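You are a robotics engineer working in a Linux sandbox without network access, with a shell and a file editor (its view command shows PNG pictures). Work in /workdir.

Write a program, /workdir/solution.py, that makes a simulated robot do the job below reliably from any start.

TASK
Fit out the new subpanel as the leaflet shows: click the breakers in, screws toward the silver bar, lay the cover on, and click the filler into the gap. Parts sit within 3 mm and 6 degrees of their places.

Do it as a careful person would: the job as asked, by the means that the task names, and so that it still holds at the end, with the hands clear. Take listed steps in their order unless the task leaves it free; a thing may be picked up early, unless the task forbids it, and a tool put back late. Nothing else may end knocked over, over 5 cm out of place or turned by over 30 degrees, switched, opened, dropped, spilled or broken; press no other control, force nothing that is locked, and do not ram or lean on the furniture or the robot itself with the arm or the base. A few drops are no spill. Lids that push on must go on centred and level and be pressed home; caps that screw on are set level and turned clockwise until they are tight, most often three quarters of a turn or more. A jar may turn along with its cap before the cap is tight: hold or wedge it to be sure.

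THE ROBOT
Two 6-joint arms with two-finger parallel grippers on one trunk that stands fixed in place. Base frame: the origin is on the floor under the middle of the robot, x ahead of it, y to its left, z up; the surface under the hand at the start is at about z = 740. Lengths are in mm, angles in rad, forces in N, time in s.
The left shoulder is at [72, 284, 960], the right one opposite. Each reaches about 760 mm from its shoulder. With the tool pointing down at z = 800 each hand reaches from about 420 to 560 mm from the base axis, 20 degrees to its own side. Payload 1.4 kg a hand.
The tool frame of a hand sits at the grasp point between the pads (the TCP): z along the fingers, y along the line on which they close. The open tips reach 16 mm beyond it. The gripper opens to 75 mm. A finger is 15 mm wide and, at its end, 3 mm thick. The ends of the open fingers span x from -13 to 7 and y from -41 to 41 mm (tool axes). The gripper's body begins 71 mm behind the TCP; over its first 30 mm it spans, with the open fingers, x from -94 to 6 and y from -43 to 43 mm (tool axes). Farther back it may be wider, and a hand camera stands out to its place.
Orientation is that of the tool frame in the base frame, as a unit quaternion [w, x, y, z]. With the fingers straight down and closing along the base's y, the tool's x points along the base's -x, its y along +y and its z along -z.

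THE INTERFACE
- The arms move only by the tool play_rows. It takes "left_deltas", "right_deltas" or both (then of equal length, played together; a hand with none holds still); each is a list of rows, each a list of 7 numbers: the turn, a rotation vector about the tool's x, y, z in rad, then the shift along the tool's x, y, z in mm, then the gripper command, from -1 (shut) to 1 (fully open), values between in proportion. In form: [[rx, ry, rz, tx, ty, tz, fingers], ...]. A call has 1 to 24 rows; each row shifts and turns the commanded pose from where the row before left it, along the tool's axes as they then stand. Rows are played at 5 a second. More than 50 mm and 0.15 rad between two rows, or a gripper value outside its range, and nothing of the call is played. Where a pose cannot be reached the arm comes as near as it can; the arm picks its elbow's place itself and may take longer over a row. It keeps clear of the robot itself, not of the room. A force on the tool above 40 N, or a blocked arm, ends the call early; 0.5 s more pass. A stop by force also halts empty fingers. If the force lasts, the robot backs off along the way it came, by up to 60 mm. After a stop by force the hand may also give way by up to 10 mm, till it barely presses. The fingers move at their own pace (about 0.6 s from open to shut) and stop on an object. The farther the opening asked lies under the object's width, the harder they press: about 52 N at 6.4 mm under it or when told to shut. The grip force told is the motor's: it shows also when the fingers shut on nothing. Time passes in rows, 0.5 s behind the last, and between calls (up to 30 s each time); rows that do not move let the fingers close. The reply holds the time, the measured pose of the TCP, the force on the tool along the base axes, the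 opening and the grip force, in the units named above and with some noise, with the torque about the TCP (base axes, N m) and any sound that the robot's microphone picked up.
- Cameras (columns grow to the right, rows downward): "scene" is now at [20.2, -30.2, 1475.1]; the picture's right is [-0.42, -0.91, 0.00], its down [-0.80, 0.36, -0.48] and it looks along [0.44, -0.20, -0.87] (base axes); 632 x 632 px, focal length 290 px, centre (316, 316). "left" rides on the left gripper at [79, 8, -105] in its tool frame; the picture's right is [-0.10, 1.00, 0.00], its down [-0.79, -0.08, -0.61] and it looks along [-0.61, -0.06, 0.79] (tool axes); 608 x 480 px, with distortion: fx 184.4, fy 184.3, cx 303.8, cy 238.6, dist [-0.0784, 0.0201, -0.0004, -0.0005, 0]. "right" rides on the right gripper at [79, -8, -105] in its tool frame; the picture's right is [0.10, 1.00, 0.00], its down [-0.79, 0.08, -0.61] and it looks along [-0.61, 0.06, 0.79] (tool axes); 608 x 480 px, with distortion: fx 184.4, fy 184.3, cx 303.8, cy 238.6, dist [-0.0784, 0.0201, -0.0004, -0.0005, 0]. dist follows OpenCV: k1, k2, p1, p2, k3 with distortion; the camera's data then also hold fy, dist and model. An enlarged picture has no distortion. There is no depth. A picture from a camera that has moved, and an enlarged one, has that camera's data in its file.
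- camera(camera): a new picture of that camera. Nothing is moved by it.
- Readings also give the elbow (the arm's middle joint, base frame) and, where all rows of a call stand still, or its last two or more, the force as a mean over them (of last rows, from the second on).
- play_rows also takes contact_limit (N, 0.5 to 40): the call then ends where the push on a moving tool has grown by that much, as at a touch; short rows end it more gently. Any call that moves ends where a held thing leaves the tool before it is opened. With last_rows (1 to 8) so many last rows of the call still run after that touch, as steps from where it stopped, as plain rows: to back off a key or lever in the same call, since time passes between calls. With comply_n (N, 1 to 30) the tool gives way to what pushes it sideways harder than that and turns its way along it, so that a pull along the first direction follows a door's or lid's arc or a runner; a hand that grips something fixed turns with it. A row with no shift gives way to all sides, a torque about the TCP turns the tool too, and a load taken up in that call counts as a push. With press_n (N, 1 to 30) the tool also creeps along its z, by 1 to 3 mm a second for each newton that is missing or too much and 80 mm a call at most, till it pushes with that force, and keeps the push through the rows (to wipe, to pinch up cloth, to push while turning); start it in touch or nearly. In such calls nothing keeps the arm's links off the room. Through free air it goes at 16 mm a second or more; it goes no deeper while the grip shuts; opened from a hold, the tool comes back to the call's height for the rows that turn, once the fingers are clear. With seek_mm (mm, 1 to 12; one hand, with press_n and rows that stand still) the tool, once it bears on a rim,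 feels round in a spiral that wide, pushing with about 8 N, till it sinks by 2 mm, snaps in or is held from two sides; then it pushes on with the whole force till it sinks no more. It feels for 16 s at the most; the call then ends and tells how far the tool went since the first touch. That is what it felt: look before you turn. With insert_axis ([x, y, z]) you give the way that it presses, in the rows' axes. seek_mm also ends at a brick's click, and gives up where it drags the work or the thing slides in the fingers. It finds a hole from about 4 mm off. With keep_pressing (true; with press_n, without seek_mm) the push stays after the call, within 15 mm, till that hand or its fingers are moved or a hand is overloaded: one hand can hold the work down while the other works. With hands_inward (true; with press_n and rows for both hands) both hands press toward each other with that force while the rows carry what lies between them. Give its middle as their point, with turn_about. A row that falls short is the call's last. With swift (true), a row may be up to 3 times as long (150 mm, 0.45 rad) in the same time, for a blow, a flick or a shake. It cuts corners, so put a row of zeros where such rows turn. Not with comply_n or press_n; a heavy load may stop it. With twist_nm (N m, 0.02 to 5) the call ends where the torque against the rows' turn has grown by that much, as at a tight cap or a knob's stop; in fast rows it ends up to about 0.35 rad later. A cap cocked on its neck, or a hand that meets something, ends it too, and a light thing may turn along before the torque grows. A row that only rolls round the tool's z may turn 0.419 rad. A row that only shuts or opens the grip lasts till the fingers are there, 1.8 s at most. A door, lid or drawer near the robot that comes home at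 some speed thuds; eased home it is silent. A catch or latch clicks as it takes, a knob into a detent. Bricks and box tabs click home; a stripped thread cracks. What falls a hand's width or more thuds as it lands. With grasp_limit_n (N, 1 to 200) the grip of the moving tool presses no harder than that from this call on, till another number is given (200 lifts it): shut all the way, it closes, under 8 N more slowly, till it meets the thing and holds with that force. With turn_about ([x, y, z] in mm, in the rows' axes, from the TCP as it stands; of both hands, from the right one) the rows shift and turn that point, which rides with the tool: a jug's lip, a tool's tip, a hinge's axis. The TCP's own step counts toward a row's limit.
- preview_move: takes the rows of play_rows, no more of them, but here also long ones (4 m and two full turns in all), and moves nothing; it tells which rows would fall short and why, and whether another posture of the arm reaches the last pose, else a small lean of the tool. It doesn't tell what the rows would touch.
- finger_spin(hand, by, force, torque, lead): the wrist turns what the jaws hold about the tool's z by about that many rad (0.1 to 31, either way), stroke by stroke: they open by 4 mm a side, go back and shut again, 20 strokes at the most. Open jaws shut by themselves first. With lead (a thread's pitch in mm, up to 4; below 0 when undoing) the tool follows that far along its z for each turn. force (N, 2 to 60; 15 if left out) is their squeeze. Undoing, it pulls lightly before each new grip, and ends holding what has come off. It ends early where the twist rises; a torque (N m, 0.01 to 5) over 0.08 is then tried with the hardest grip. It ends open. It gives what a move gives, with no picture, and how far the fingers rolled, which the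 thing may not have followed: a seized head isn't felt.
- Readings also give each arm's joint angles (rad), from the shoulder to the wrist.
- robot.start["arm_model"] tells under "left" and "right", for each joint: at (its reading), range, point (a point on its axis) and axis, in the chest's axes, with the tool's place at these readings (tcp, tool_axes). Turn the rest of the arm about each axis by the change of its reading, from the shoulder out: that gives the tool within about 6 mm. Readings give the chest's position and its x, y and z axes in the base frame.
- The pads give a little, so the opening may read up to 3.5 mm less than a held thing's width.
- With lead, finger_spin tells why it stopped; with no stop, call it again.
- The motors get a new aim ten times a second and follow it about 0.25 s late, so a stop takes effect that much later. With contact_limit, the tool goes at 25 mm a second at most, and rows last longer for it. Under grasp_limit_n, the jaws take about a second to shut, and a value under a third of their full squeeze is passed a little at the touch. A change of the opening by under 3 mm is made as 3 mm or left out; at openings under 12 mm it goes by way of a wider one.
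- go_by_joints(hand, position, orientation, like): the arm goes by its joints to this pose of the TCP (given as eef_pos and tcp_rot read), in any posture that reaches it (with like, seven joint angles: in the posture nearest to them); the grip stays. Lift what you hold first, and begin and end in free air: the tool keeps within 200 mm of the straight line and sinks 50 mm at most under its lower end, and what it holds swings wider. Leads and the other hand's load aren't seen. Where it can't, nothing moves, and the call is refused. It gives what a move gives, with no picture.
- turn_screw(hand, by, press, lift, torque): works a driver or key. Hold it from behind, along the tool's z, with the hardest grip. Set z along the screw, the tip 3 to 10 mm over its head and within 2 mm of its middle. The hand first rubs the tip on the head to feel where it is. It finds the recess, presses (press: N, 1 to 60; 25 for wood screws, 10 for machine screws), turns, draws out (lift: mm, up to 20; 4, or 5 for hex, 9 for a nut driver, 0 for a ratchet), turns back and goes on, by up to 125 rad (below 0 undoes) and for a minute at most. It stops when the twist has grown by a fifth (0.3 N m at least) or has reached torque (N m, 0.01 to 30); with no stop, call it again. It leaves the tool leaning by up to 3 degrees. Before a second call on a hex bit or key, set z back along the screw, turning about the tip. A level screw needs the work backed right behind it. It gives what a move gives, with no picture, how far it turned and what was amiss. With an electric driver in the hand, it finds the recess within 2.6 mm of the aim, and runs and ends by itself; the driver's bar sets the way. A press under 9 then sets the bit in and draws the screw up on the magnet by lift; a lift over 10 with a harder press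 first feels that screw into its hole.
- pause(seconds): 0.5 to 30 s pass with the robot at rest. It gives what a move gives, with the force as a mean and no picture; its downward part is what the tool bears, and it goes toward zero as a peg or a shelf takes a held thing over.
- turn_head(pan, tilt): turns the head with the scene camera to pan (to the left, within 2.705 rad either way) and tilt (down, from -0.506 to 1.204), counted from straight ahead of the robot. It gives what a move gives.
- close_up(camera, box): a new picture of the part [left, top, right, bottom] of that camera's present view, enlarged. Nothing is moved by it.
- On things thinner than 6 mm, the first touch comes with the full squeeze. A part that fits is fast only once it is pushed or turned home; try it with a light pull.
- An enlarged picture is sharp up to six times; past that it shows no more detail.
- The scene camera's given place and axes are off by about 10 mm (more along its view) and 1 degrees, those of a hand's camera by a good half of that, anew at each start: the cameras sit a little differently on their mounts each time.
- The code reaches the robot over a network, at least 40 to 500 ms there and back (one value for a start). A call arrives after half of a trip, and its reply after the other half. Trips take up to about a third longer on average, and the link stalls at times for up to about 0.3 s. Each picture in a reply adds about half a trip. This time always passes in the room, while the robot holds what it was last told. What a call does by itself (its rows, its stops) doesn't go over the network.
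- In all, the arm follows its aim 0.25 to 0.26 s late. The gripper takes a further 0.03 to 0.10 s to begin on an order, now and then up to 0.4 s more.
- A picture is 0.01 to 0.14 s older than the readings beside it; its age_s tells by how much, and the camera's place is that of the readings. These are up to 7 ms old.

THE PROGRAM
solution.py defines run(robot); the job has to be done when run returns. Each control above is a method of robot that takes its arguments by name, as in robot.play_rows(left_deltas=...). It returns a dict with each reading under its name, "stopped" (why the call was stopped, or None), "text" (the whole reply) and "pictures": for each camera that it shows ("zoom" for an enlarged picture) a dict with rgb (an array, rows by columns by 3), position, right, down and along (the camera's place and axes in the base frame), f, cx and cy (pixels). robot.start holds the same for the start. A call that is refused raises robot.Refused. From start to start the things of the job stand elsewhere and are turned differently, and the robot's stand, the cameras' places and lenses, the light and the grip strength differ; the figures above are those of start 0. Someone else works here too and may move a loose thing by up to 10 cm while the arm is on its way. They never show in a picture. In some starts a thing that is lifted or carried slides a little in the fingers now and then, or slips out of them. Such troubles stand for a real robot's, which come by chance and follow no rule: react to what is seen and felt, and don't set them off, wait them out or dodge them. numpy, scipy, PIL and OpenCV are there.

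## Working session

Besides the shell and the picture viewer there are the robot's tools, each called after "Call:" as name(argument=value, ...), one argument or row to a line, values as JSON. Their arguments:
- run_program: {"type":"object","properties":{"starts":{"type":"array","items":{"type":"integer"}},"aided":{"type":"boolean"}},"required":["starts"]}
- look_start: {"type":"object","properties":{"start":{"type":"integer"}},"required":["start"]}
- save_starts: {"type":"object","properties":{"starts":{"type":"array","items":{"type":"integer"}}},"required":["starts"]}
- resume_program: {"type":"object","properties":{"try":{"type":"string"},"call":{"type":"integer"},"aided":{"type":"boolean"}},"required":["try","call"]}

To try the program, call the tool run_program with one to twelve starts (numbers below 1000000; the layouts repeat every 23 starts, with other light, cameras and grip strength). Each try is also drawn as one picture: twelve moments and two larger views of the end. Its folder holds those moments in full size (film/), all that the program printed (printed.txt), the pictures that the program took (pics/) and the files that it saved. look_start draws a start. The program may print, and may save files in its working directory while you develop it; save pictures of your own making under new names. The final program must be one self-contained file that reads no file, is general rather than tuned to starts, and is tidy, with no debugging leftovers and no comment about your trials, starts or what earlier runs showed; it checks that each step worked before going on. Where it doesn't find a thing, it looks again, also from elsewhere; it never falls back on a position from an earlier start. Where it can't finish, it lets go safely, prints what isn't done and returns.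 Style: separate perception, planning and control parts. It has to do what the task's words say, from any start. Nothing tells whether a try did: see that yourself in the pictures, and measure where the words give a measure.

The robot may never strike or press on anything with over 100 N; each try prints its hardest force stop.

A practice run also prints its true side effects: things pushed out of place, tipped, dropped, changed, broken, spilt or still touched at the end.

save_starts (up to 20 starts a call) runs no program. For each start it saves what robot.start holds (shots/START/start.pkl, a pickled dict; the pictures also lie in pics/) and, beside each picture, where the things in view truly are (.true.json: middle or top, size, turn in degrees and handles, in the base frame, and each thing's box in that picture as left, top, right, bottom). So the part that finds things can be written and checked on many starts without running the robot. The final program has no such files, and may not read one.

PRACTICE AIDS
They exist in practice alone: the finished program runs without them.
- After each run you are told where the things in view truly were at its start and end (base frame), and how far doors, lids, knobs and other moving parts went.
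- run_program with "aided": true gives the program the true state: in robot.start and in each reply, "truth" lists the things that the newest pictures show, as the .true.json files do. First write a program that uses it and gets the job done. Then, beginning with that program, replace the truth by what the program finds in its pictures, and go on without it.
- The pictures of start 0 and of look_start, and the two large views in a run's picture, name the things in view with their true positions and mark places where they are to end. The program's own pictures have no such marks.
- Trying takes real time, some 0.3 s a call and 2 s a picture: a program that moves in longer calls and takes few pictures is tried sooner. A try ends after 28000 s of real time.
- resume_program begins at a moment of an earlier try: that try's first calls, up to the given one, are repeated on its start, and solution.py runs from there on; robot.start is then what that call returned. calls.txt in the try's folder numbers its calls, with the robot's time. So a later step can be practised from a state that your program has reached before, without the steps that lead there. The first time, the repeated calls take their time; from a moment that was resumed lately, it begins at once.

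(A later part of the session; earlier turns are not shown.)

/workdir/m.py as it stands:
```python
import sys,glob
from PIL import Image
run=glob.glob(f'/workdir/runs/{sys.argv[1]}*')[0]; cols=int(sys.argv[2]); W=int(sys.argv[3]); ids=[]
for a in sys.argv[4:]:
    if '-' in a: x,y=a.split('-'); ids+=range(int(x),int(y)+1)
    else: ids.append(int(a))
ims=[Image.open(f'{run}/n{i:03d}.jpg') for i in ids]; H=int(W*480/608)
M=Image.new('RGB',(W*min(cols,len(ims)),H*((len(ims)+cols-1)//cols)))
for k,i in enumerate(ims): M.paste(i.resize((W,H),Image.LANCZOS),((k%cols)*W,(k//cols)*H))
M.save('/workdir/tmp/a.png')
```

```bash
cd /workdir; grep -E "TEST|hand|height|N[-+]" runs/013_start10/printed.txt | cut -c1-260 | grep -v "hand right .* moved \[.0\.[0-4]. .0\.[0-4]. .0\.[0-4]" | head -24
```

```text
1.59 [('N+45/171', ([465.0, -470.0], 'up')), ('N-0/139', None)]
#9 hand right twenty moved [ 0.83  0.04  0.14 -0.01  0.05 -0.24] score 0.69 sup 56
height -0.34466235602860706
0.00 [('N-0/139', None)]
#14 hand right twenty moved [-0.76 -0.11  1.27 -0.27 -0.56  0.17] score 0.74 sup 95
#16 hand right twenty moved [ 0.   -0.08  0.12 -0.3   0.   -0.09] score 0.70 sup 89
#21 hand right twenty moved [ 0.    0.03 -0.19  0.27  0.43  0.03] score 0.67 sup 69
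TEST (1.5, 0, 0) [ 1.95  0.04 17.61] -> [ 0.18 -0.77 -0.05] pos [ 389.3 -229.3  825.9] F [-2.3, -1.0, 2.6] gap 41.2  []
TEST (-2.5, 0, 0) [-2.68  0.02 17.89] -> [ 0.01 -0.02 -0.27] pos [ 387.9 -228.6  825.6] F [0.9, -0.1, 4.5] gap 41.2  []
#27 hand right twenty moved [ 0.    0.04 -0.05  0.   -0.02 -0.02] score 0.65 sup 67
TEST (4, 0, 0) [ 3.81 -0.23 17.83] -> [ 0.4  -0.79 -0.09] pos [ 389.5 -229.9  825.7] F [2.1, 0.6, 5.1] gap 41.2  []
TEST (-7, 0, 0) [-6.33  0.23 17.54] -> [-8.72 -0.48 11.28] pos [ 379.8 -228.1  836.9] F [-3.9, -0.3, -0.4] gap 41.2 stopped in row 7 ( []
TEST (0, 2, 0) [-1.15  1.9  17.11] -> [-0.06  0.21  0.64] pos [ 388.6 -227.8  826.5] F [-0.6, -0.8, 3.5] gap 41.2  []
TEST (0, -3.5, 0) [-1.23 -4.7  17.61] -> [ 0.18 -1.18 -0.31] pos [ 388.4 -230.8  825.5] F [5.0, 0.9, 5.1] gap 41.2  []
TEST (0, 5, 0) [ 0.19  5.05 17.99] -> [-0.22  4.96 10.95] pos [ 388.5 -223.9  836.6] F [-0.6, -0.5, 0.8] gap 41.2 stopped in row 7 ( []
TEST (0, 0, 5) [-0.79  0.15 17.8 ] -> [2.26 1.2  7.54] pos [ 390.  -228.3  833.1] F [1.1, 1.8, 1.7] gap 41.2 stopped in row 9 ( []
TEST press 6 [-0.46  0.08 -0.08] pos [ 388.3 -228.5  825.5] F [0.5, -0.8, 6.4] gap 41.2  []
TEST press 10 [-0.56  0.21 -0.57] pos [ 388.2 -228.5  825. ] F [-0.3, -1.6, 8.5] gap 41.2  []
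TEST press 14 [-0.65  0.62 -1.07] pos [ 388.2 -228.4  824.5] F [4.5, -2.1, 14.7] gap 41.2  []
TEST press 18 [-1.08  0.66 -1.53] pos [ 388.  -228.3  824. ] F [1.6, -2.4, 17.2] gap 41.2  []
TEST press 24 [-2.52  0.21 -2.61] pos [ 386.7 -228.6  822.9] F [1.0, -1.4, 23.1] gap 41.2  []
TEST press 30 [-5.32 -0.86 -4.4 ] pos [ 384.4 -229.2  821.1] F [-0.3, -2.3, 26.9] gap 41.2  []
TEST pull 0 [ 0.01  0.25 -0.4 ] pos [ 388.7 -228.7  825.3] F [1.0, -3.4, 25.0] gap 41.2  []
TEST pull 1 [-0.13  0.27 -0.22] pos [ 388.6 -228.5  825.5] F [3.5, -3.0, 23.5] gap 41.2  []
```

```bash
cd /workdir; grep -c . runs/013_start10/calls.txt; grep -n -i "heard\|snap" runs/013_start10/calls.txt runs/013_start10/printed.txt | head; sed -n 160,185p runs/013_start10/calls.txt; ls runs/013_start10 | grep -v jpg; python m.py 013 4 450 43-45 48
```

```text
222
160 206.6 s play_rows
161 207.7 s play_rows
162 208.9 s play_rows
163 211.0 s play_rows
164 212.7 s play_rows
165 214.4 s play_rows
166 216.0 s play_rows
167 217.7 s play_rows
168 219.4 s play_rows
169 221.1 s play_rows
170 221.4 s close_up
171 222.1 s close_up
172 223.4 s play_rows
173 224.9 s play_rows
174 226.0 s play_rows
175 227.4 s play_rows
176 228.6 s play_rows
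177 230.0 s play_rows
178 231.2 s play_rows
179 232.6 s play_rows
180 233.7 s play_rows
181 235.2 s play_rows
182 236.2 s play_rows
183 239.0 s play_rows
184 240.8 s play_rows
185 241.2 s close_up
calls.txt
film
film.png
pics
printed.txt
solution.py
```

View /workdir/tmp/a.png

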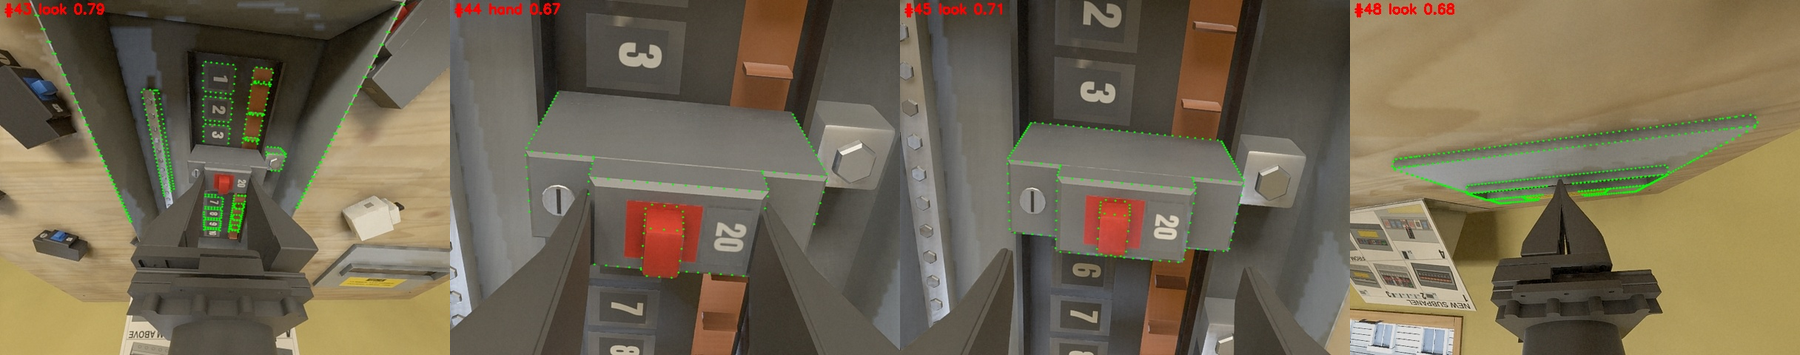

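```bash
cd /workdir; ls; ls src tmp runs; wc -l src/*; cat mk.sh; cat src/a_geom.py src/b_kin.py
```

```text
__pycache__
m.py
mk.sh
mont.py
pics
runs
shots
solution.py
src
start0
tmp
runs:
002_start1
003_start7
004_start0
004_start11
004_start3
004_start4
004_start5
004_start8
005_start8
006_start7
007_start5
007_start8
008_start7
008_start8
009_start8
010_start8
011_start8
012_start8
013_start10

src:
a_geom.py
b_kin.py
c_track.py
d_parts.py
e_hand.py
f_belief.py
g_robot.py
h_eyes.py
i_plan.py
j_route.py

tmp:
a.png
arm0.py
b.png
br.pkl
dev.py
fing.pkl
lib.py
p.py
pan.pkl
pan2.pkl
probe_base.py
sag.pkl
t.py
t1.py
   97 src/a_geom.py
   96 src/b_kin.py
  312 src/c_track.py
   70 src/d_parts.py
   50 src/e_hand.py
   61 src/f_belief.py
  139 src/g_robot.py
  102 src/h_eyes.py
   78 src/i_plan.py
  158 src/j_route.py
 1163 total
#!/bin/bash
cd /workdir; cat src/a_geom.py src/b_kin.py src/c_track.py src/d_parts.py src/e_hand.py src/f_belief.py src/i_plan.py src/j_route.py src/g_robot.py "$@" > solution.py; python -m py_compile solution.py
import cv2
import numpy as np
from scipy import ndimage
from scipy.spatial.transform import Rotation

# ======================================================================================
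# Geometry
# ======================================================================================

EX, EY, EZ = np.eye(3)


def unit(v):
    v = np.asarray(v, float)
    return v / np.maximum(np.linalg.norm(v, axis=-1, keepdims=True), 1e-12)


def rot(vector):
    return Rotation.from_rotvec(vector).as_matrix()


def rotvec(matrix):
    return Rotation.from_matrix(matrix).as_rotvec()


def rot_x(degrees):
    return rot(np.radians(degrees) * EX)


def rot_y(degrees):
    return rot(np.radians(degrees) * EY)


def rot_z(degrees):
    return rot(np.radians(degrees) * EZ)


def pose(R=None, p=None):
    T = np.eye(4)
    if R is not None:
        T[:3, :3] = R
    if p is not None:
        T[:3, 3] = p
    return T


def inv(T):
    return pose(T[:3, :3].T, -T[:3, :3].T @ T[:3, 3])


def apply(T, points):
    return np.asarray(points, float) @ T[:3, :3].T + T[:3, 3]


def shifted(T, step):
    """A pose, or a stack of them, moved without turning."""
    moved = np.array(T, float)
    moved[..., :3, 3] += step
    return moved


def raised(T, height):
    return shifted(T, height * EZ)


def gap(A, B):
    """Distance (mm) and angle (degrees) between two poses."""
    return (np.linalg.norm(A[:3, 3] - B[:3, 3]),
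            np.degrees(np.linalg.norm(rotvec(A[:3, :3].T @ B[:3, :3]))))


def blend(A, B, t):
    turn = rotvec(A[:3, :3].T @ B[:3, :3])
    return pose(A[:3, :3] @ rot(turn * t), A[:3, 3] + t * (B[:3, 3] - A[:3, 3]))


def wrap(angle):
    return (angle + np.pi) % (2 * np.pi) - np.pi


def nudged(T, twist, pivot):
    """T shifted by twist[:3] and turned by twist[3:] about the pivot, both in the outer frame."""
    R = rot(twist[3:])
    return pose(R, pivot + twist[:3] - R @ pivot) @ T


def twist_between(A, B, pivot):
    """The twist about the pivot that takes pose A to pose B."""
    R = B[:3, :3] @ A[:3, :3].T
    return np.concatenate([B[:3, 3] - pivot - R @ (A[:3, 3] - pivot), rotvec(R)])


def transport(lever):
    """The matrix that restates a twist about a point that lies one lever further."""
    M = np.eye(6)
    M[:3, 3:] = np.cross(np.eye(3), lever).T
    return M
# ======================================================================================
# Kinematics
# ======================================================================================

def signed_angle(a, b, axis):
    return np.arctan2(np.sum(np.cross(a, b) * axis, -1), np.sum(a * b, -1))


class Kinematics:
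    """One arm: a base yaw, three parallel pitch joints, a wrist yaw and a roll."""

    JOINTS = [0, 1, 3, 4, 5, 6]

    def __init__(self, model, chest):
        pick = lambda key: np.array(model[key], float)[self.JOINTS]
        self.q0, self.limits = pick("at"), pick("range")
        self.points = pick("point") + chest
        self.axes = unit(pick("axis"))
        u, _, vt = np.linalg.svd(np.array(model["tool_axes"], float).T)
        self.tool0 = pose(u @ vt, np.array(model["tcp"]) + chest)
        base, shoulder, elbow, wrist, yaw, roll = self.points
        self.base = base
        normal = self.axes[1]
        radial = np.cross(normal, EZ)
        centre = roll + self.axes[5] * ((yaw - roll) @ self.axes[5])
        self.centre_in_tool = apply(inv(self.tool0), centre)
        flat = lambda v: np.array([v @ radial, v[2]])
        slope = lambda v: np.arctan2(-v[1], v[0])
        self.shoulder = np.array([(shoulder - base) @ radial, shoulder[2]])
        links = [flat(elbow - shoulder), flat(wrist - elbow), flat(centre - wrist)]
        self.lengths = [np.linalg.norm(v) for v in links]
        self.reference = np.zeros(6)
        self.signs = np.ones(6)
        stem = unit(centre - wrist)
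        self.signs[0] = self.axes[0][2]
        self.signs[4] = np.sign(self.axes[4] @ np.cross(stem, normal))
        self.signs[5] = np.sign(self.axes[5] @ self.tool0[:3, 2])
        self.reference = self.inverse(self.tool0[None], raw=True)[0][0]

    def frames(self, q):
        """Motion of each link away from the model's own posture, for a stack of postures."""
        turns = (np.asarray(q) - self.q0)[..., None] * self.axes
        steps = np.tile(np.eye(4), turns.shape[:-1] + (1, 1))
        steps[..., :3, :3] = rot(turns.reshape(-1, 3)).reshape(turns.shape + (3,))
        steps[..., :3, 3] = self.points - np.einsum("...kij,kj->...ki", steps[..., :3, :3], self.points)
        for k in range(1, 6):
            steps[..., k, :, :] = steps[..., k - 1, :, :] @ steps[..., k, :, :]
        return steps

    def forward(self, q):
        return self.frames(q)[..., -1, :, :] @ self.tool0

    def jacobian(self, q):
        """Shift of the tool (3 rows) and its turn (3 rows) for each joint."""
        frames = self.frames(q)
        axes = np.einsum("kij,kj->ki", frames[:, :3, :3], self.axes)
        points = np.einsum("kij,kj->ki", frames[:, :3, :3], self.points) + frames[:, :3, 3]
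        return np.concatenate([np.cross(axes, (frames[-1] @ self.tool0)[:3, 3] - points), axes], 1).T

    def inverse(self, poses, raw=False):
        """Elbow-up joint angles, spare reach (mm) and skeleton for a stack of poses."""
        R, p = poses[:, :3, :3], poses[:, :3, 3]
        centre = p + R @ self.centre_in_tool
        away = centre - self.base
        azimuth = np.arctan2(away[:, 1], away[:, 0])
        radial = np.stack([np.cos(azimuth), np.sin(azimuth), 0 * azimuth], -1)
        normal = np.cross(EZ, radial)
        along = R[:, :, 2]
        sideways = np.sum(along * normal, -1)
        stem = unit(along - sideways[:, None] * normal)
        wrist = centre - self.lengths[2] * stem
        r = np.sum((wrist - self.base) * radial, -1) - self.shoulder[0]
        h = wrist[:, 2] - self.shoulder[1]
        a, b = self.lengths[:2]
        span = np.hypot(r, h)
        d = np.clip(span, abs(a - b) + 1, a + b - 1e-6)
        upper = np.arctan2(-h, r) - np.arccos((a * a + d * d - b * b) / (2 * a * d))
        bend = np.pi - np.arccos((a * a + b * b - d * d) / (2 * a * b))
        pitch = np.arctan2(-stem[:, 2], np.sum(stem * radial, -1))
        hinge = np.cross(stem, normal)
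        angles = np.stack([azimuth, upper, bend, wrap(pitch - upper - bend),
                           np.arcsin(np.clip(sideways, -1, 1)),
                           signed_angle(-hinge, R[:, :, 0], along)], -1)
        if raw:
            return angles, None
        change = angles - self.reference
        q = self.q0 + self.signs * change
        q[:, 5] = wrap(q[:, 5])
        shoulder = self.base + radial * self.shoulder[0]
        shoulder[:, 2] = self.shoulder[1]
        elbow = shoulder + a * (radial * np.cos(upper)[:, None] - EZ * np.sin(upper)[:, None])
        return q, a + b - span, np.stack([shoulder, elbow, wrist, centre], 1)

    def spare_turn(self, q):
        """Least distance (rad) of any joint from its stop."""
        return np.minimum(q - self.limits[:, 0], self.limits[:, 1] - q).min(-1)
```

```bash
cd /workdir; cat src/c_track.py src/d_parts.py
```

```text
# ======================================================================================
# Perception: pictures, shapes and the fitting of a shape's edges to a picture
# ======================================================================================

EDGE_WORTH = 0.15


class View:
    """A picture and the camera that took it."""

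    def __init__(self, picture, T=None):
        self.rgb = picture["rgb"]
        self.height, self.width = self.rgb.shape[:2]
        self.f = np.array([picture["f"], picture.get("fy", picture["f"])], float)
        self.centre = np.array([picture["cx"], picture["cy"]], float) - 0.5
        self.dist = np.array(picture.get("dist", np.zeros(5)), float)
        u, _, vt = np.linalg.svd(np.stack([picture[k] for k in ("right", "down", "along")], 1))
        self.told = pose(u @ vt, picture["position"])
        self.T = self.told if T is None else T
        self.tone = cv2.GaussianBlur(np.log(self.rgb.astype(np.float32) + 24), (0, 0), 0.7)

    def pixels(self, local):
        """Pixels of points given in the camera's own frame."""
        xy = local[..., :2] / np.maximum(local[..., 2:], 1e-3)
        if self.dist.any():
            k1, k2, p1, p2, _ = self.dist
            x, y = xy[..., 0], xy[..., 1]
            r2 = x * x + y * y
            scale = 1 + k1 * r2 + k2 * r2 * r2
            xy = np.stack([x * scale + 2 * p1 * x * y + p2 * (r2 + 2 * x * x),
                           y * scale + p1 * (r2 + 2 * y * y) + 2 * p2 * x * y], -1)
        return xy * self.f + self.centre

    def project(self, points):
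        return self.pixels(apply(inv(self.T), points))

    def inside(self, pixels, margin=2):
        return ((pixels >= margin) & (pixels <= np.array([self.width, self.height]) - 1 - margin)).all(-1)

    def on_plane(self, pixels, height):
        """Where the rays through undistorted pixels meet a level plane."""
        xy = (np.asarray(pixels, float) - self.centre) / self.f
        rays = np.concatenate([xy, np.ones_like(xy[..., :1])], -1) @ self.T[:3, :3].T
        return self.T[:3, 3] + rays * (height - self.T[2, 3]) / rays[..., 2:]

    def sample(self, image, pixels):
        flat = np.asarray(pixels, np.float32).reshape(-1, 2)
        rows = -(-len(flat) // 1024)
        grid = np.resize(flat, (max(rows, 1), 1024, 2))
        values = cv2.remap(image, grid, None, cv2.INTER_LINEAR, borderMode=cv2.BORDER_REPLICATE)
        values = values.reshape(grid.shape[0] * 1024, -1)[:len(flat)]
        return values.reshape(np.shape(pixels)[:-1] + image.shape[2:])


class Block:
    """A box with edges bevelled along x, y, z. Trust weighs its edges in a fit; at 0 it only hides."""

    def __init__(self, x, y, z, bevel=0.0, trust=1.0, frame=None):
        self.low, self.high = np.array([x, y, z], float).T
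        self.bevel, self.trust = np.broadcast_to(bevel, 3), trust
        self.frame = np.eye(4) if frame is None else frame
        self.middle = apply(self.frame, (self.low + self.high) / 2)
        self.half = (self.high - self.low) / 2
        self.axes = self.frame[:3, :3]

    def moved(self, T):
        return Block(*np.stack([self.low, self.high], 1), self.bevel, self.trust, T @ self.frame)

    def depth(self, points):
        """Signed distance of points from the box."""
        d = np.abs((points - self.middle) @ self.axes) - self.half
        return np.linalg.norm(np.maximum(d, 0), axis=-1) + np.minimum(d.max(-1), 0)

    def planes(self):
        normals = np.concatenate([self.axes.T, -self.axes.T])
        return np.column_stack([normals, normals @ self.middle + np.tile(self.half, 2)])

    def corners(self):
        signs = np.array([[a, b, c] for a in (-1, 1) for b in (-1, 1) for c in (-1, 1)])
        return self.middle + (signs * self.half) @ self.axes.T


def patch(x, y, z, tint=(0, 0, 0), trust=1.0, side=1):
    """The outline of a flat mark; the one of x, y, z that is a single number names its plane.

    The tint tells in which colours the mark outshines its ground, where that is known.
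    """
    spans = [np.broadcast_to(np.array(v, float), 2) for v in (x, y, z)]
    flat = int(np.argmin([abs(s[1] - s[0]) for s in spans]))
    a, b = [(flat + 1) % 3, (flat + 2) % 3][::side]
    corners = np.zeros((4, 3))
    corners[:, flat] = spans[flat][0]
    corners[:, a], corners[:, b] = spans[a][[0, 1, 1, 0]], spans[b][[0, 0, 1, 1]]
    return [(corners[k], corners[(k + 1) % 4], side * np.eye(3)[flat], trust, unit(tint)) for k in range(4)]


class Shape:
    """A rigid thing made of blocks and marks, with points spread along its edges."""

    def __init__(self, blocks, marks=(), spacing=4.0):
        self.blocks, self.marks, self.spacing = blocks, list(marks), spacing
        self.solids = np.array([b.planes() for b in blocks])
        self.corners = np.concatenate([b.corners() for b in blocks])
        self.middle = (self.corners.min(0) + self.corners.max(0)) / 2
        rows = []
        for block in blocks:
            if block.trust:
                rows += [row + (np.zeros(3),) for row in self.block_edges(block)]
        for start, end, normal, trust, tint in marks:
            rows += [(p, unit(end - start), normal, normal, 0, trust, tint) for p in self.spread(start, end)]
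        self.points, self.tangents, self.face_a, self.face_b, self.bevel, self.trust, self.tints = (
            np.array(column, float) for column in zip(*rows))

    def spread(self, start, end):
        count = max(1, round(np.linalg.norm(end - start) / self.spacing))
        return start + np.outer((np.arange(count) + 0.5) / count, end - start)

    def depth(self, points):
        return np.min([b.depth(points) for b in self.blocks], 0)

    def block_edges(self, block):
        rows = []
        for k in range(3):
            i, j = (k + 1) % 3, (k + 2) % 3
            along = block.axes[:, k]
            if block.half[k] < 2:
                continue
            for a in (block.axes[:, i], -block.axes[:, i]):
                for b in (block.axes[:, j], -block.axes[:, j]):
                    middle = block.middle + a * block.half[i] + b * block.half[j]
                    points = self.spread(middle - along * block.half[k], middle + along * block.half[k])
                    beside_a, beside_b, beyond = (self.depth(points + 0.2 * d) < 0 for d in (a - b, b - a, a + b))
                    for p, sa, sb, sc in zip(points, beside_a, beside_b, beyond):
                        if not (sa or sb or sc):
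                            rows.append((p, along, a, b, block.bevel[k], block.trust))
                        elif sc and sa != sb:
                            face = a if sb else b
                            rows.append((p + 0.05 * (face - (b if sb else a)), along, face, face, 0, 0.3 * block.trust))
        return rows

    def edges_seen(self, eye, solids=None):
        """Indices, places and weights of the edge points that an eye in the shape's frame sees."""
        toward = unit(eye - self.points)
        a, b = np.sum(toward * self.face_a, 1), np.sum(toward * self.face_b, 1)
        front = np.maximum(a, b) > 0.03
        both = np.minimum(a, b) > 0.03
        share = np.where(both, 0.5, ((a > b) == (a + b > 0)).astype(float))[:, None]
        points = self.points - self.bevel[:, None] * (share * self.face_a + (1 - share) * self.face_b)
        index = np.flatnonzero(front)
        starts = (self.points + 0.15 * (self.face_a + self.face_b))[index]
        hidden = blocked(starts, eye, self.solids)
        if solids is not None and len(solids):
            hidden |= blocked(starts, eye, solids)
        index = index[~hidden]
        weights = self.trust * np.where(both & (self.bevel > 0), 0.5, 1.0)
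        return index, points[index], weights[index]


def moved_solids(solids, T, grow=0.0):
    normals = solids[..., :3] @ T[:3, :3].T
    return np.concatenate([normals, (solids[..., 3] + normals @ T[:3, 3] + grow)[..., None]], -1)


def blocked(points, eye, solids):
    """Whether the line from each point to the eye runs through one of the convex solids."""
    normals, offsets = solids[..., :3].astype(np.float32), solids[..., 3].astype(np.float32)
    out_start = np.einsum("skd,pd->psk", normals, points.astype(np.float32), optimize=True) - offsets
    out_eye = normals @ eye.astype(np.float32) - offsets
    change = out_start - out_eye
    t = out_start / np.where(np.abs(change) < 1e-6, 1e-6, change)
    enter = np.where(change > -1e-6, t, 0).max(-1)
    leave = np.where(change <= -1e-6, t, 1).min(-1)
    return (np.maximum(enter, 0) < np.minimum(leave, 1)).any(-1)


def saturate(contrast):
    return contrast ** 2 / (contrast ** 2 + 0.14 ** 2)


class Edges:
    """The visible edge points of a shape at one pose, and the picture's edges across each."""

    def __init__(self, view, shape, T, reach, solids=None):
        self.view = view
        to_shape = inv(T)
        others = None if solids is None or not len(solids) else moved_solids(solids, to_shape)
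        index, points, weights = shape.edges_seen(apply(to_shape, view.T[:3, 3]), others)
        local = inv(view.T) @ T
        here = apply(local, points)
        pixels = view.pixels(here)
        along = view.pixels(apply(local, points + 0.5 * shape.tangents[index])) - pixels
        length = 2 * shape.spacing * np.linalg.norm(along, axis=1)
        keep = (here[:, 2] > 25) & view.inside(pixels) & (length > 0.8)
        self.tints, self.points, self.pixels = shape.tints[index[keep]], points[keep], pixels[keep]
        self.weights = weights[keep] * np.minimum(length[keep] / 4, 1)
        self.along, self.length = unit(along[keep]), length[keep]
        self.across = self.along[:, ::-1] * [-1, 1]
        self.reach = reach

    def search(self, choices=4):
        """Offsets (px) and strengths (0 to 1) of the strongest edges across each point."""
        steps = np.arange(-self.reach - 2, self.reach + 3, dtype=float)
        spread = np.linspace(-0.5, 0.5, 5) * np.clip(self.length, 3, 12)[:, None]
        grid = (self.pixels[:, None, None] + steps[:, None, None] * self.across[:, None, None]
                + spread[:, None, :, None] * self.along[:, None, None])
        profile = np.sort(self.view.sample(self.view.tone, grid), 2)[:, :, 1:-1].mean(2)
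        slope = self.contrast(profile[:, :-2] - profile[:, 2:])
        left, middle, right = slope[:, :-2], slope[:, 1:-1], slope[:, 2:]
        peaks = np.where((middle > left) & (middle >= right), middle, 0)
        shift = 0.5 * (left - right) / np.minimum(left - 2 * middle + right, -1e-6)
        best = np.argsort(-peaks, 1)[:, :choices]
        offsets = np.take_along_axis(steps[2:-2] + np.clip(shift, -0.5, 0.5), best, 1)
        peaks = np.take_along_axis(peaks, best, 1)
        return offsets, saturate(peaks)

    def contrast(self, steps):
        """How much each point's steps in tone look like the edge expected there."""
        tinted = np.maximum(np.einsum("psc,pc->ps", steps, self.tints), 0)
        return np.where(self.tints.any(1)[:, None], tinted, np.linalg.norm(steps, axis=-1))

    def ratings(self, poses):
        """The share of these points that lie on an edge of the picture, for each of some poses nearby."""
        pixels = np.stack([self.view.project(apply(T, self.points)) for T in poses], 1)
        side = lambda k: self.view.sample(self.view.tone, pixels + k * self.across[:, None])
        strength = saturate(self.contrast(side(-1) - side(1))) * self.view.inside(pixels)
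        return self.weights @ strength / max(self.weights.sum(), 1e-9)

    def offsets(self, T):
        return np.sum((self.view.project(apply(T, self.points)) - self.pixels) * self.across, 1)


class Fit:
    """A fitted pose, the share and amount of the shape's edges found, and how firmly they fix it."""

    def __init__(self, T, score, support, step, information):
        self.T, self.score, self.support, self.step, self.information = T, score, support, step, information


def fit_shape(view, shape, T, freedom, reaches=(12, 5, 3), solids=None, pivot=None, prior=None):
    """Refine a pose. The rows of freedom are the allowed shifts and turns, each one spread long."""
    prior = T if prior is None else prior
    pivot = apply(prior, shape.middle) if pivot is None else pivot
    place = lambda x: nudged(prior, x @ freedom, pivot)
    x = np.linalg.lstsq(freedom.T, twist_between(prior, T, pivot), rcond=None)[0]
    identity = np.eye(len(x))
    for reach in reaches:
        edges = Edges(view, shape, place(x), reach, solids)
        if edges.weights.sum() < 4:
            return Fit(prior, 0.0, 0.0, 0 * x, identity)
        found, strength = edges.search()
        J = np.stack([edges.offsets(place(x + 1e-2 * e)) / 1e-2 for e in identity], 1)
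        weights = edges.weights * EDGE_WORTH
        start = x.copy()
        for width in np.geomspace(0.55 * reach, max(0.2 * reach, 0.7), 7):
            miss = found - (J @ (x - start))[:, None]
            belief = strength * np.exp(-0.5 * (miss / width) ** 2)
            share = belief / (belief.sum(1, keepdims=True) + 0.15) * weights[:, None] / min(width, 2) ** 2
            information = (J.T * share.sum(1)) @ J + identity
            x = x + np.linalg.solve(information, J.T @ (share * miss).sum(1) - x)
    miss = found - (J @ (x - start))[:, None]
    support = (strength * np.exp(-0.5 * (miss / 1.3) ** 2)).max(1) @ edges.weights
    return Fit(place(x), support / edges.weights.sum(), support, x, information)


def freedom(shift=(0, 0, 0), turn=(0, 0, 0), axes=np.eye(3)):
    """Allowed shifts (mm) along and turns (degrees) about the columns of axes."""
    shift, turn = np.broadcast_to(shift, 3), np.radians(np.broadcast_to(turn, 3))
    rows = [np.r_[s * a, 0, 0, 0] for s, a in zip(shift, axes.T) if s]
    return np.array(rows + [np.r_[0, 0, 0, t * a] for t, a in zip(turn, axes.T) if t])


class EdgeMaps:
    """A shrunk picture's edges sorted by direction, to try many poses of a shape quickly."""

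    BINS = 12

    def __init__(self, view, shrink):
        self.view, self.shrink = view, shrink
        small = cv2.GaussianBlur(view.tone, (0, 0), 0.35 * shrink)[::shrink, ::shrink]
        dx, dy = cv2.Sobel(small, -1, 1, 0) / 4, cv2.Sobel(small, -1, 0, 1) / 4
        xx, yy, xy = (dx * dx).sum(2), (dy * dy).sum(2), (dx * dy).sum(2)
        power = np.hypot(xx - yy, 2 * xy)
        direction = np.arctan2(2 * xy, xx - yy)
        strength = power / (power + 0.2 ** 2)
        self.maps = np.array([
            cv2.GaussianBlur(strength * np.maximum(np.cos(direction - 2 * np.pi * k / self.BINS), 0) ** 3,
                             (0, 0), 0.8) for k in range(self.BINS)], np.float32)

    def best_shifts(self, shape, poses, span, solids=None, normal=None):
        """Each pose, slid by up to span pixels to where it fits best, with its score; best first."""
        view, n = self.view, int(np.ceil(span / self.shrink))
        padded = np.pad(self.maps, ((0, 0), (n, n + 1), (n, n + 1)))
        windows = np.lib.stride_tricks.sliding_window_view(padded, (2 * n + 1, 2 * n + 1), (1, 2))
        results = []
        for T in poses:
            edges = Edges(view, shape, T, 0, solids)
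            if edges.weights.sum() < 4:
                continue
            every = slice(None, None, 1 + len(edges.points) // 300)
            column, row = np.round(edges.pixels[every] / self.shrink).astype(int).T
            angle = np.arctan2(edges.across[every, 1], edges.across[every, 0])
            bins = np.round(angle / np.pi * self.BINS).astype(int) % self.BINS
            weights = edges.weights[every].astype(np.float32)
            scores = np.tensordot(weights / weights.sum(), windows[bins, row, column], 1)
            dv, du = np.unravel_index(scores.argmax(), scores.shape)
            middle = apply(T, edges.points.mean(0))
            plane = view.T[:3, 2] if normal is None else normal
            sideways = np.linalg.svd(plane[None])[2][1:]
            per_mm = view.project(middle + sideways) - view.project(middle)
            step = np.linalg.solve(per_mm.T, (np.array([du, dv]) - n) * self.shrink) @ sideways
            results.append((float(scores.max()), shifted(T, step)))
        return sorted(results, key=lambda r: -r[0])
# ======================================================================================
# The parts of the job, each in its own frame (z up from its base)
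# ======================================================================================

TABLE = 740.0
PITCH = 25.4
SLOT_FLOOR, SLOT_LINE = 17.0, 15.0


def sym(half):
    return (-half, half)


def slot_x(number):
    return (number - 5.5) * PITCH


def panel_shape():
    """x runs from slot 1 to slot 10, y from the silver bar to the copper bar."""
    X, Y, H, wall = 152.9, 100.3, 69.0, 1.5
    blocks = [Block(sym(X), (-Y, wall - Y), (0, H)), Block(sym(X), (Y - wall, Y), (0, H)),
              Block((-X, wall - X), sym(Y), (0, H)), Block((X - wall, X), sym(Y), (0, H)),
              Block(sym(X), sym(Y), (0, 2), trust=0),
              Block(sym(132), (-28, 56), (2, SLOT_FLOOR), trust=0),
              Block(sym(131), (-30, -25.9), (2, 27), trust=0), Block(sym(131), (55.8, 60), (2, 27), trust=0),
              Block(sym(100.2), (-76.1, -64.1), (2, 15.2), trust=0.7)]
    blocks += [Block((x - 10.9, x + 10.9), (62.3, 85.9), (2, 27.2), trust=0.7) for x in (-40, 40)]
    marks = patch(sym(125.2), (32.8, 51.1), SLOT_FLOOR + 0.1, tint=(3, 1, 0))
    for number in range(1, 11):
        x = slot_x(number)
        marks += patch((x - 10.8, x + 10.8), (-14.1, 16), SLOT_FLOOR + 0.1, tint=(1, 1, 1))
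        blocks.append(Block((x - 0.5, x + 0.5), (34.7, 49.2), (SLOT_FLOOR, 28.8), trust=0.6))
    return Shape(blocks, marks, 5.0)


def breaker_shape(half):
    """x across the poles, y from the screw end to the notched end."""
    blocks = [Block(sym(half), sym(38), (0, 52), bevel=(0.2, 1.2, 0.2)),
              Block(sym(half), sym(21), (52, 64), bevel=(0.4, 1.2, 0.2)),
              Block(sym(half - 6), (-7.4, 1.4), (64, 75), bevel=0.4)]
    marks = []
    for x in ([0] if half < 20 else sym(PITCH / 2)):
        marks += patch((x - 4.5, x + 4.5), -38.05, (29, 39), side=-1)
    return Shape(blocks, marks, 3.0)


def cover_shape():
    """Laid out like the panel beneath it."""
    X, near, far, wall, plate, top = 131.4, -8.9, 39.4, 1.5, 9.5, 21.3
    blocks = [Block(sym(157), (-105, near + wall), (0, plate)), Block(sym(157), (far - wall, 105), (0, plate)),
              Block((-157, wall - X), sym(105), (0, plate)), Block((X - wall, 157), sym(105), (0, plate)),
              Block(sym(X), (near, near + wall), (plate, top)), Block(sym(X), (far - wall, far), (plate, top)),
              Block((-X, wall - X), (near, far), (plate, top)), Block((X - wall, X), (near, far), (plate, top))]
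    return Shape(blocks, patch(sym(86), (-89, -21), plate + 0.1), 5.0)


def filler_shape():
    return Shape([Block(sym(12.2), sym(21.2), (0, 8), trust=0.6), Block(sym(12.5), sym(25), (8, 10)),
                  Block(sym(6), sym(12.8), (10, 20), bevel=1.0)], spacing=2.0)


def finger_outline(opening):
    """The fingers' outline as the hand's own camera sees it, in the tool frame."""
    line = np.array([(-45.6, 2.13, -34.76), (-16.27, 0.15, -2.26), (-5.81, -0.08, 8.32), (-1.94, -0.08, 11.88),
                     (7.59, 0.04, 12.31), (7.96, 2.83, 13.19), (8.03, 7.83, -14.9), (8.3, 14.47, -31.33),
                     (7.74, 20.87, -45.55)]) + [0, opening / 2, 0]
    facing = np.array([0.6, 0, -0.8])
    marks = [(a * flip, b * flip, facing, 1.0, np.zeros(3))
             for flip in ([1, 1, 1], [1, -1, 1]) for a, b in zip(line, line[1:])]
    return Shape([Block(sym(1), sym(1), (500, 501), trust=0)], marks, 1.5)
```

```bash
cd /workdir; cat src/e_hand.py src/f_belief.py src/g_robot.py
```

```text
# ======================================================================================
# The hand and the arm as spheres, for clearance
# ======================================================================================

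OPEN = 75.0
TIP = 15.0


def finger_back(z):
    """Where a finger's slanted edge lies along the tool's x."""
    return np.interp(z, (-52, -35, -2, 8, 14), (-92, -52, -18, -7, -3))


def finger_spheres():
    """x, y beyond the pad, z and radius of the spheres that fill one finger."""
    spheres = []
    for z in (13.5, 10.5, 7, 3, -2, -8, -15, -23, -32, -42, -52):
        radius = np.interp(z, (-52, -32, -15, 13.5), (13, 8, 4.5, 1.5))
        back = finger_back(z)
        count = int(np.ceil((8 - back - 2 * radius) / (1.6 * radius + 1))) + 1
        spheres += [(x, radius, z, radius) for x in np.linspace(back + radius, 8 - radius, count)]
    return np.array(spheres)


FINGER = finger_spheres()
HAND_BODY = np.array([(x, y, -78, 13) for x in (-83, -57, -31, -5) for y in (-32, 0, 32)]
                     + [(-44, 0, -105, 33), (-80, 0, -100, 17), (-44, 0, -135, 35), (-44, 0, -178, 58)]
                     + [(x, 0, -112, 10) for x in (0, 20, 40, 60)] + [(86, 0, -111, 25)], float)


def hand_spheres(opening):
    finger = FINGER + [0, opening / 2, 0, 0]
    return np.concatenate([finger, finger * [1, -1, 1, 1], HAND_BODY])


def link_spheres(skeleton):
    """Spheres along upper arm and forearm for a stack of skeletons."""
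    shoulder, elbow, wrist = (skeleton[:, k, None] for k in range(3))
    t = np.linspace(0, 1, 5)[:, None]
    centres = np.concatenate([shoulder + t[2:-1] * (elbow - shoulder), elbow + t * (wrist - elbow)], 1)
    return centres, np.array([55, 55, 62, 52, 48, 48, 52], float)


def hand_solids(opening):
    """Convex solids that hold the fingers and their rail, as planes in the tool frame."""
    finger = np.array([[0, -1, 0, 0.5], [1, 0, 0, 9], [0, 0, 1, 15], [0, 0, -1, 75],
                       [-0.62, 0, 0.78, 12.5], [0, 0.92, 0.39, 9]])
    finger[:, 3] += finger[:, 1] * opening / 2
    rail = Block((-100, 10), sym(max(45, opening / 2 + 30)), (-90, -58)).planes()
    return np.array([finger, finger * [1, -1, 1, 1], rail])
# ======================================================================================
# Perception: what is believed about the places of things and the errors of the readings
# ======================================================================================

class Belief:
    """One Gaussian over all unknowns; each owner keeps the indices of its own."""

    def __init__(self):
        self.mean, self.cov = np.zeros(0), np.zeros((0, 0))

    def add(self, spreads, mean=0.0):
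        part = np.arange(len(spreads)) + len(self.mean)
        self.mean, self.cov = np.pad(self.mean, (0, len(part))), np.pad(self.cov, (0, len(part)))
        self.fade(part, 0.0, spreads)
        self.mean[part] = mean
        return part

    def fade(self, part, keep, spreads):
        """Keep only a share of what was known about some unknowns."""
        self.mean[part] *= keep
        self.cov[part] *= keep
        self.cov[:, part] *= keep
        self.cov[part, part] += (1 - keep ** 2) * np.square(spreads)

    def relation(self, sensor, thing, noise):
        """How the thing's pose as seen by the sensor depends on the unknowns, and its freedom."""
        H = np.zeros((6, len(self.mean)))
        H[:, sensor.part] = -sensor.errors(thing.middle)
        H[np.ix_([0, 1, 5], thing.part)] = np.eye(3)
        return H, np.linalg.cholesky(H @ self.cov @ H.T + np.diag(np.square(noise))).T

    def absorb(self, H, spread, step, information):
        """Take in a fit that was made with the freedom that relation gave."""
        gain = self.cov @ H.T @ np.linalg.inv(spread)
        self.mean += gain @ step
        self.cov -= gain @ (np.eye(6) - np.linalg.inv(information)) @ gain.T


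class Thing:
    """A part of the job that rests on something level."""

    def __init__(self, belief, kind, shape, T):
        self.belief, self.kind, self.shape = belief, kind, shape
        self.part = belief.add(np.zeros(3))
        self.put(T)

    def put(self, T, shift=20.0, turn=8.0):
        self.anchor = T
        self.belief.fade(self.part, 0.0, [shift, shift, np.radians(turn)])

    def loosen(self, shift, turn):
        self.belief.cov[self.part, self.part] += np.square([shift, shift, np.radians(turn)])

    @property
    def T(self):
        x, y, yaw = self.belief.mean[self.part]
        return nudged(self.anchor, np.array([x, y, 0, 0, 0, yaw]), apply(self.anchor, self.shape.middle))

    @property
    def middle(self):
        return apply(self.T, self.shape.middle)
# ======================================================================================
# Control: the link to the robot and its arms
# ======================================================================================

class Link:
    """Makes the calls and keeps the newest readings."""

    def __init__(self, robot):
        self.robot, self.last = robot, dict(robot.start)

    def call(self, name, **arguments):
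        reply = getattr(self.robot, name)(**arguments)
        self.last.update(reply)
        return reply

    def picture(self, camera, box=None):
        if box is None:
            return View(self.call("camera", camera=camera)["pictures"][camera])
        return View(self.call("close_up", camera=camera, box=[float(b) for b in box])["pictures"]["zoom"])


class Arm:
    """One arm. Poses are true ones; the errors of its readings are learnt from its camera."""

    OFFSETS = np.radians([0.5, 0.5, 0.8, 2.2, 2.0, 2.0])
    SAG = np.radians([0, 0.5, 1.0, 4.0, 4.0, 0]) / 1000
    BASE = np.array([10.0, 8.0, 4.0])
    LOCAL = np.r_[2.5, 2.5, 2.5, np.radians([0.7, 0.7, 0.7])]

    def __init__(self, link, belief, side):
        self.link, self.belief, self.side = link, belief, side
        self.kin = Kinematics(link.last["arm_model"][side], np.array(link.last["chest position"]))
        self.lens = View(link.last["pictures"][side])
        self.mount_told = self.mount = inv(self.reading()) @ self.lens.told
        self.part = belief.add(np.r_[self.OFFSETS, self.SAG, self.BASE, self.LOCAL],
                               np.r_[np.zeros(6), self.SAG, np.zeros(9)])
        self.last_seen = self.joints()
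        self.opening, self.load, self.hold = OPEN, None, None

    def read(self, key):
        return self.link.last[f"{self.side}_{key}"]

    def reading(self):
        w, x, y, z = self.read("tcp_rot")
        return pose(Rotation.from_quat([x, y, z, w]).as_matrix(), self.read("eef_pos"))

    def joints(self):
        return np.array(self.read("joint angles"))[Kinematics.JOINTS]

    def error_matrix(self, q, T):
        """The tool's twist for each unknown: joint offsets, sag, the arm's place and a local rest."""
        J = self.kin.jacobian(q)
        lever = -(transport(T[:3, :3] @ [-38, 0, -120]) @ J)[2]
        return np.hstack([J, J * lever, np.eye(6, 3), np.eye(6) * self.memory(q)])

    def memory(self, q):
        return np.exp(-np.linalg.norm(q - self.last_seen))

    def errors(self, pivot):
        T = self.reading()
        return transport(pivot - T[:3, 3]) @ self.error_matrix(self.joints(), T)

    def corrected(self, T, q):
        return nudged(T, self.error_matrix(q, T) @ self.belief.mean[self.part], T[:3, 3])

    def pose(self):
        return self.corrected(self.reading(), self.joints())

    def order_for(self, T):
        """The reading at which the tool is truly at T."""
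        order = T
        for _ in range(3):
            order = T @ inv(self.corrected(order, self.kin.inverse(order[None])[0][0])) @ order
        return order

    def base_shift(self):
        return self.belief.mean[self.part[12:15]]

    def solve(self, poses):
        """True joint angles, spare reach, spare turn and skeleton for a stack of poses."""
        q, reach, skeleton = self.kin.inverse(shifted(poses, -self.base_shift()))
        turn = np.minimum(self.kin.spare_turn(q), self.kin.spare_turn(q - self.belief.mean[self.part[:6]]))
        return q, reach, turn, skeleton + self.base_shift()

    def place(self, q):
        return shifted(self.kin.forward(q), self.base_shift())

    def snapshot(self, box=None):
        view = self.link.picture(self.side, box)
        q = self.joints()
        self.belief.fade(self.part[15:], self.memory(q), self.LOCAL)
        self.last_seen = q
        view.tool_told = view.told @ inv(self.mount_told)
        self.aim(view)
        return view

    def aim(self, view):
        """Put the newest picture's camera where it is now believed to be."""
        view.tool = self.corrected(view.tool_told, self.last_seen)
        view.T = view.tool @ self.mount

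    def grip_value(self):
        return float(np.clip(2 * self.opening / OPEN - 1, -1, 1))

    def rows(self, poses, step=40.0, turn=7.0):
        rows, A = [], self.reading()
        for T in poses:
            start, goal = A, self.order_for(T)
            distance, angle = gap(start, goal)
            count = max(1, int(np.ceil(max(distance / step, angle / turn))))
            for k in range(count):
                B = blend(start, goal, (k + 1) / count)
                move, A = inv(A) @ B, B
                rows.append([*rotvec(move[:3, :3]).tolist(), *move[:3, 3].tolist(), self.grip_value()])
        return rows

    def play(self, rows, **options):
        for k in range(0, len(rows), 24):
            reply = self.link.call("play_rows", **{f"{self.side}_deltas": rows[k:k + 24]}, **options)
            if reply["stopped"]:
                break
        return reply

    def still(self, count, **options):
        return self.play([[0.0] * 6 + [self.grip_value()]] * count, **options)

    def follow(self, poses, step=40.0, turn=7.0, **options):
        return self.play(self.rows(poses, step, turn), **options)

    def settle(self, T, shift=0.6, turn=0.5, tries=3):
        for _ in range(tries):
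            distance, angle = gap(self.pose(), T)
            if distance < shift and angle < turn:
                break
            self.follow([T])

    def set_opening(self, opening, **options):
        self.opening = opening
        return self.still(2, **options)
```

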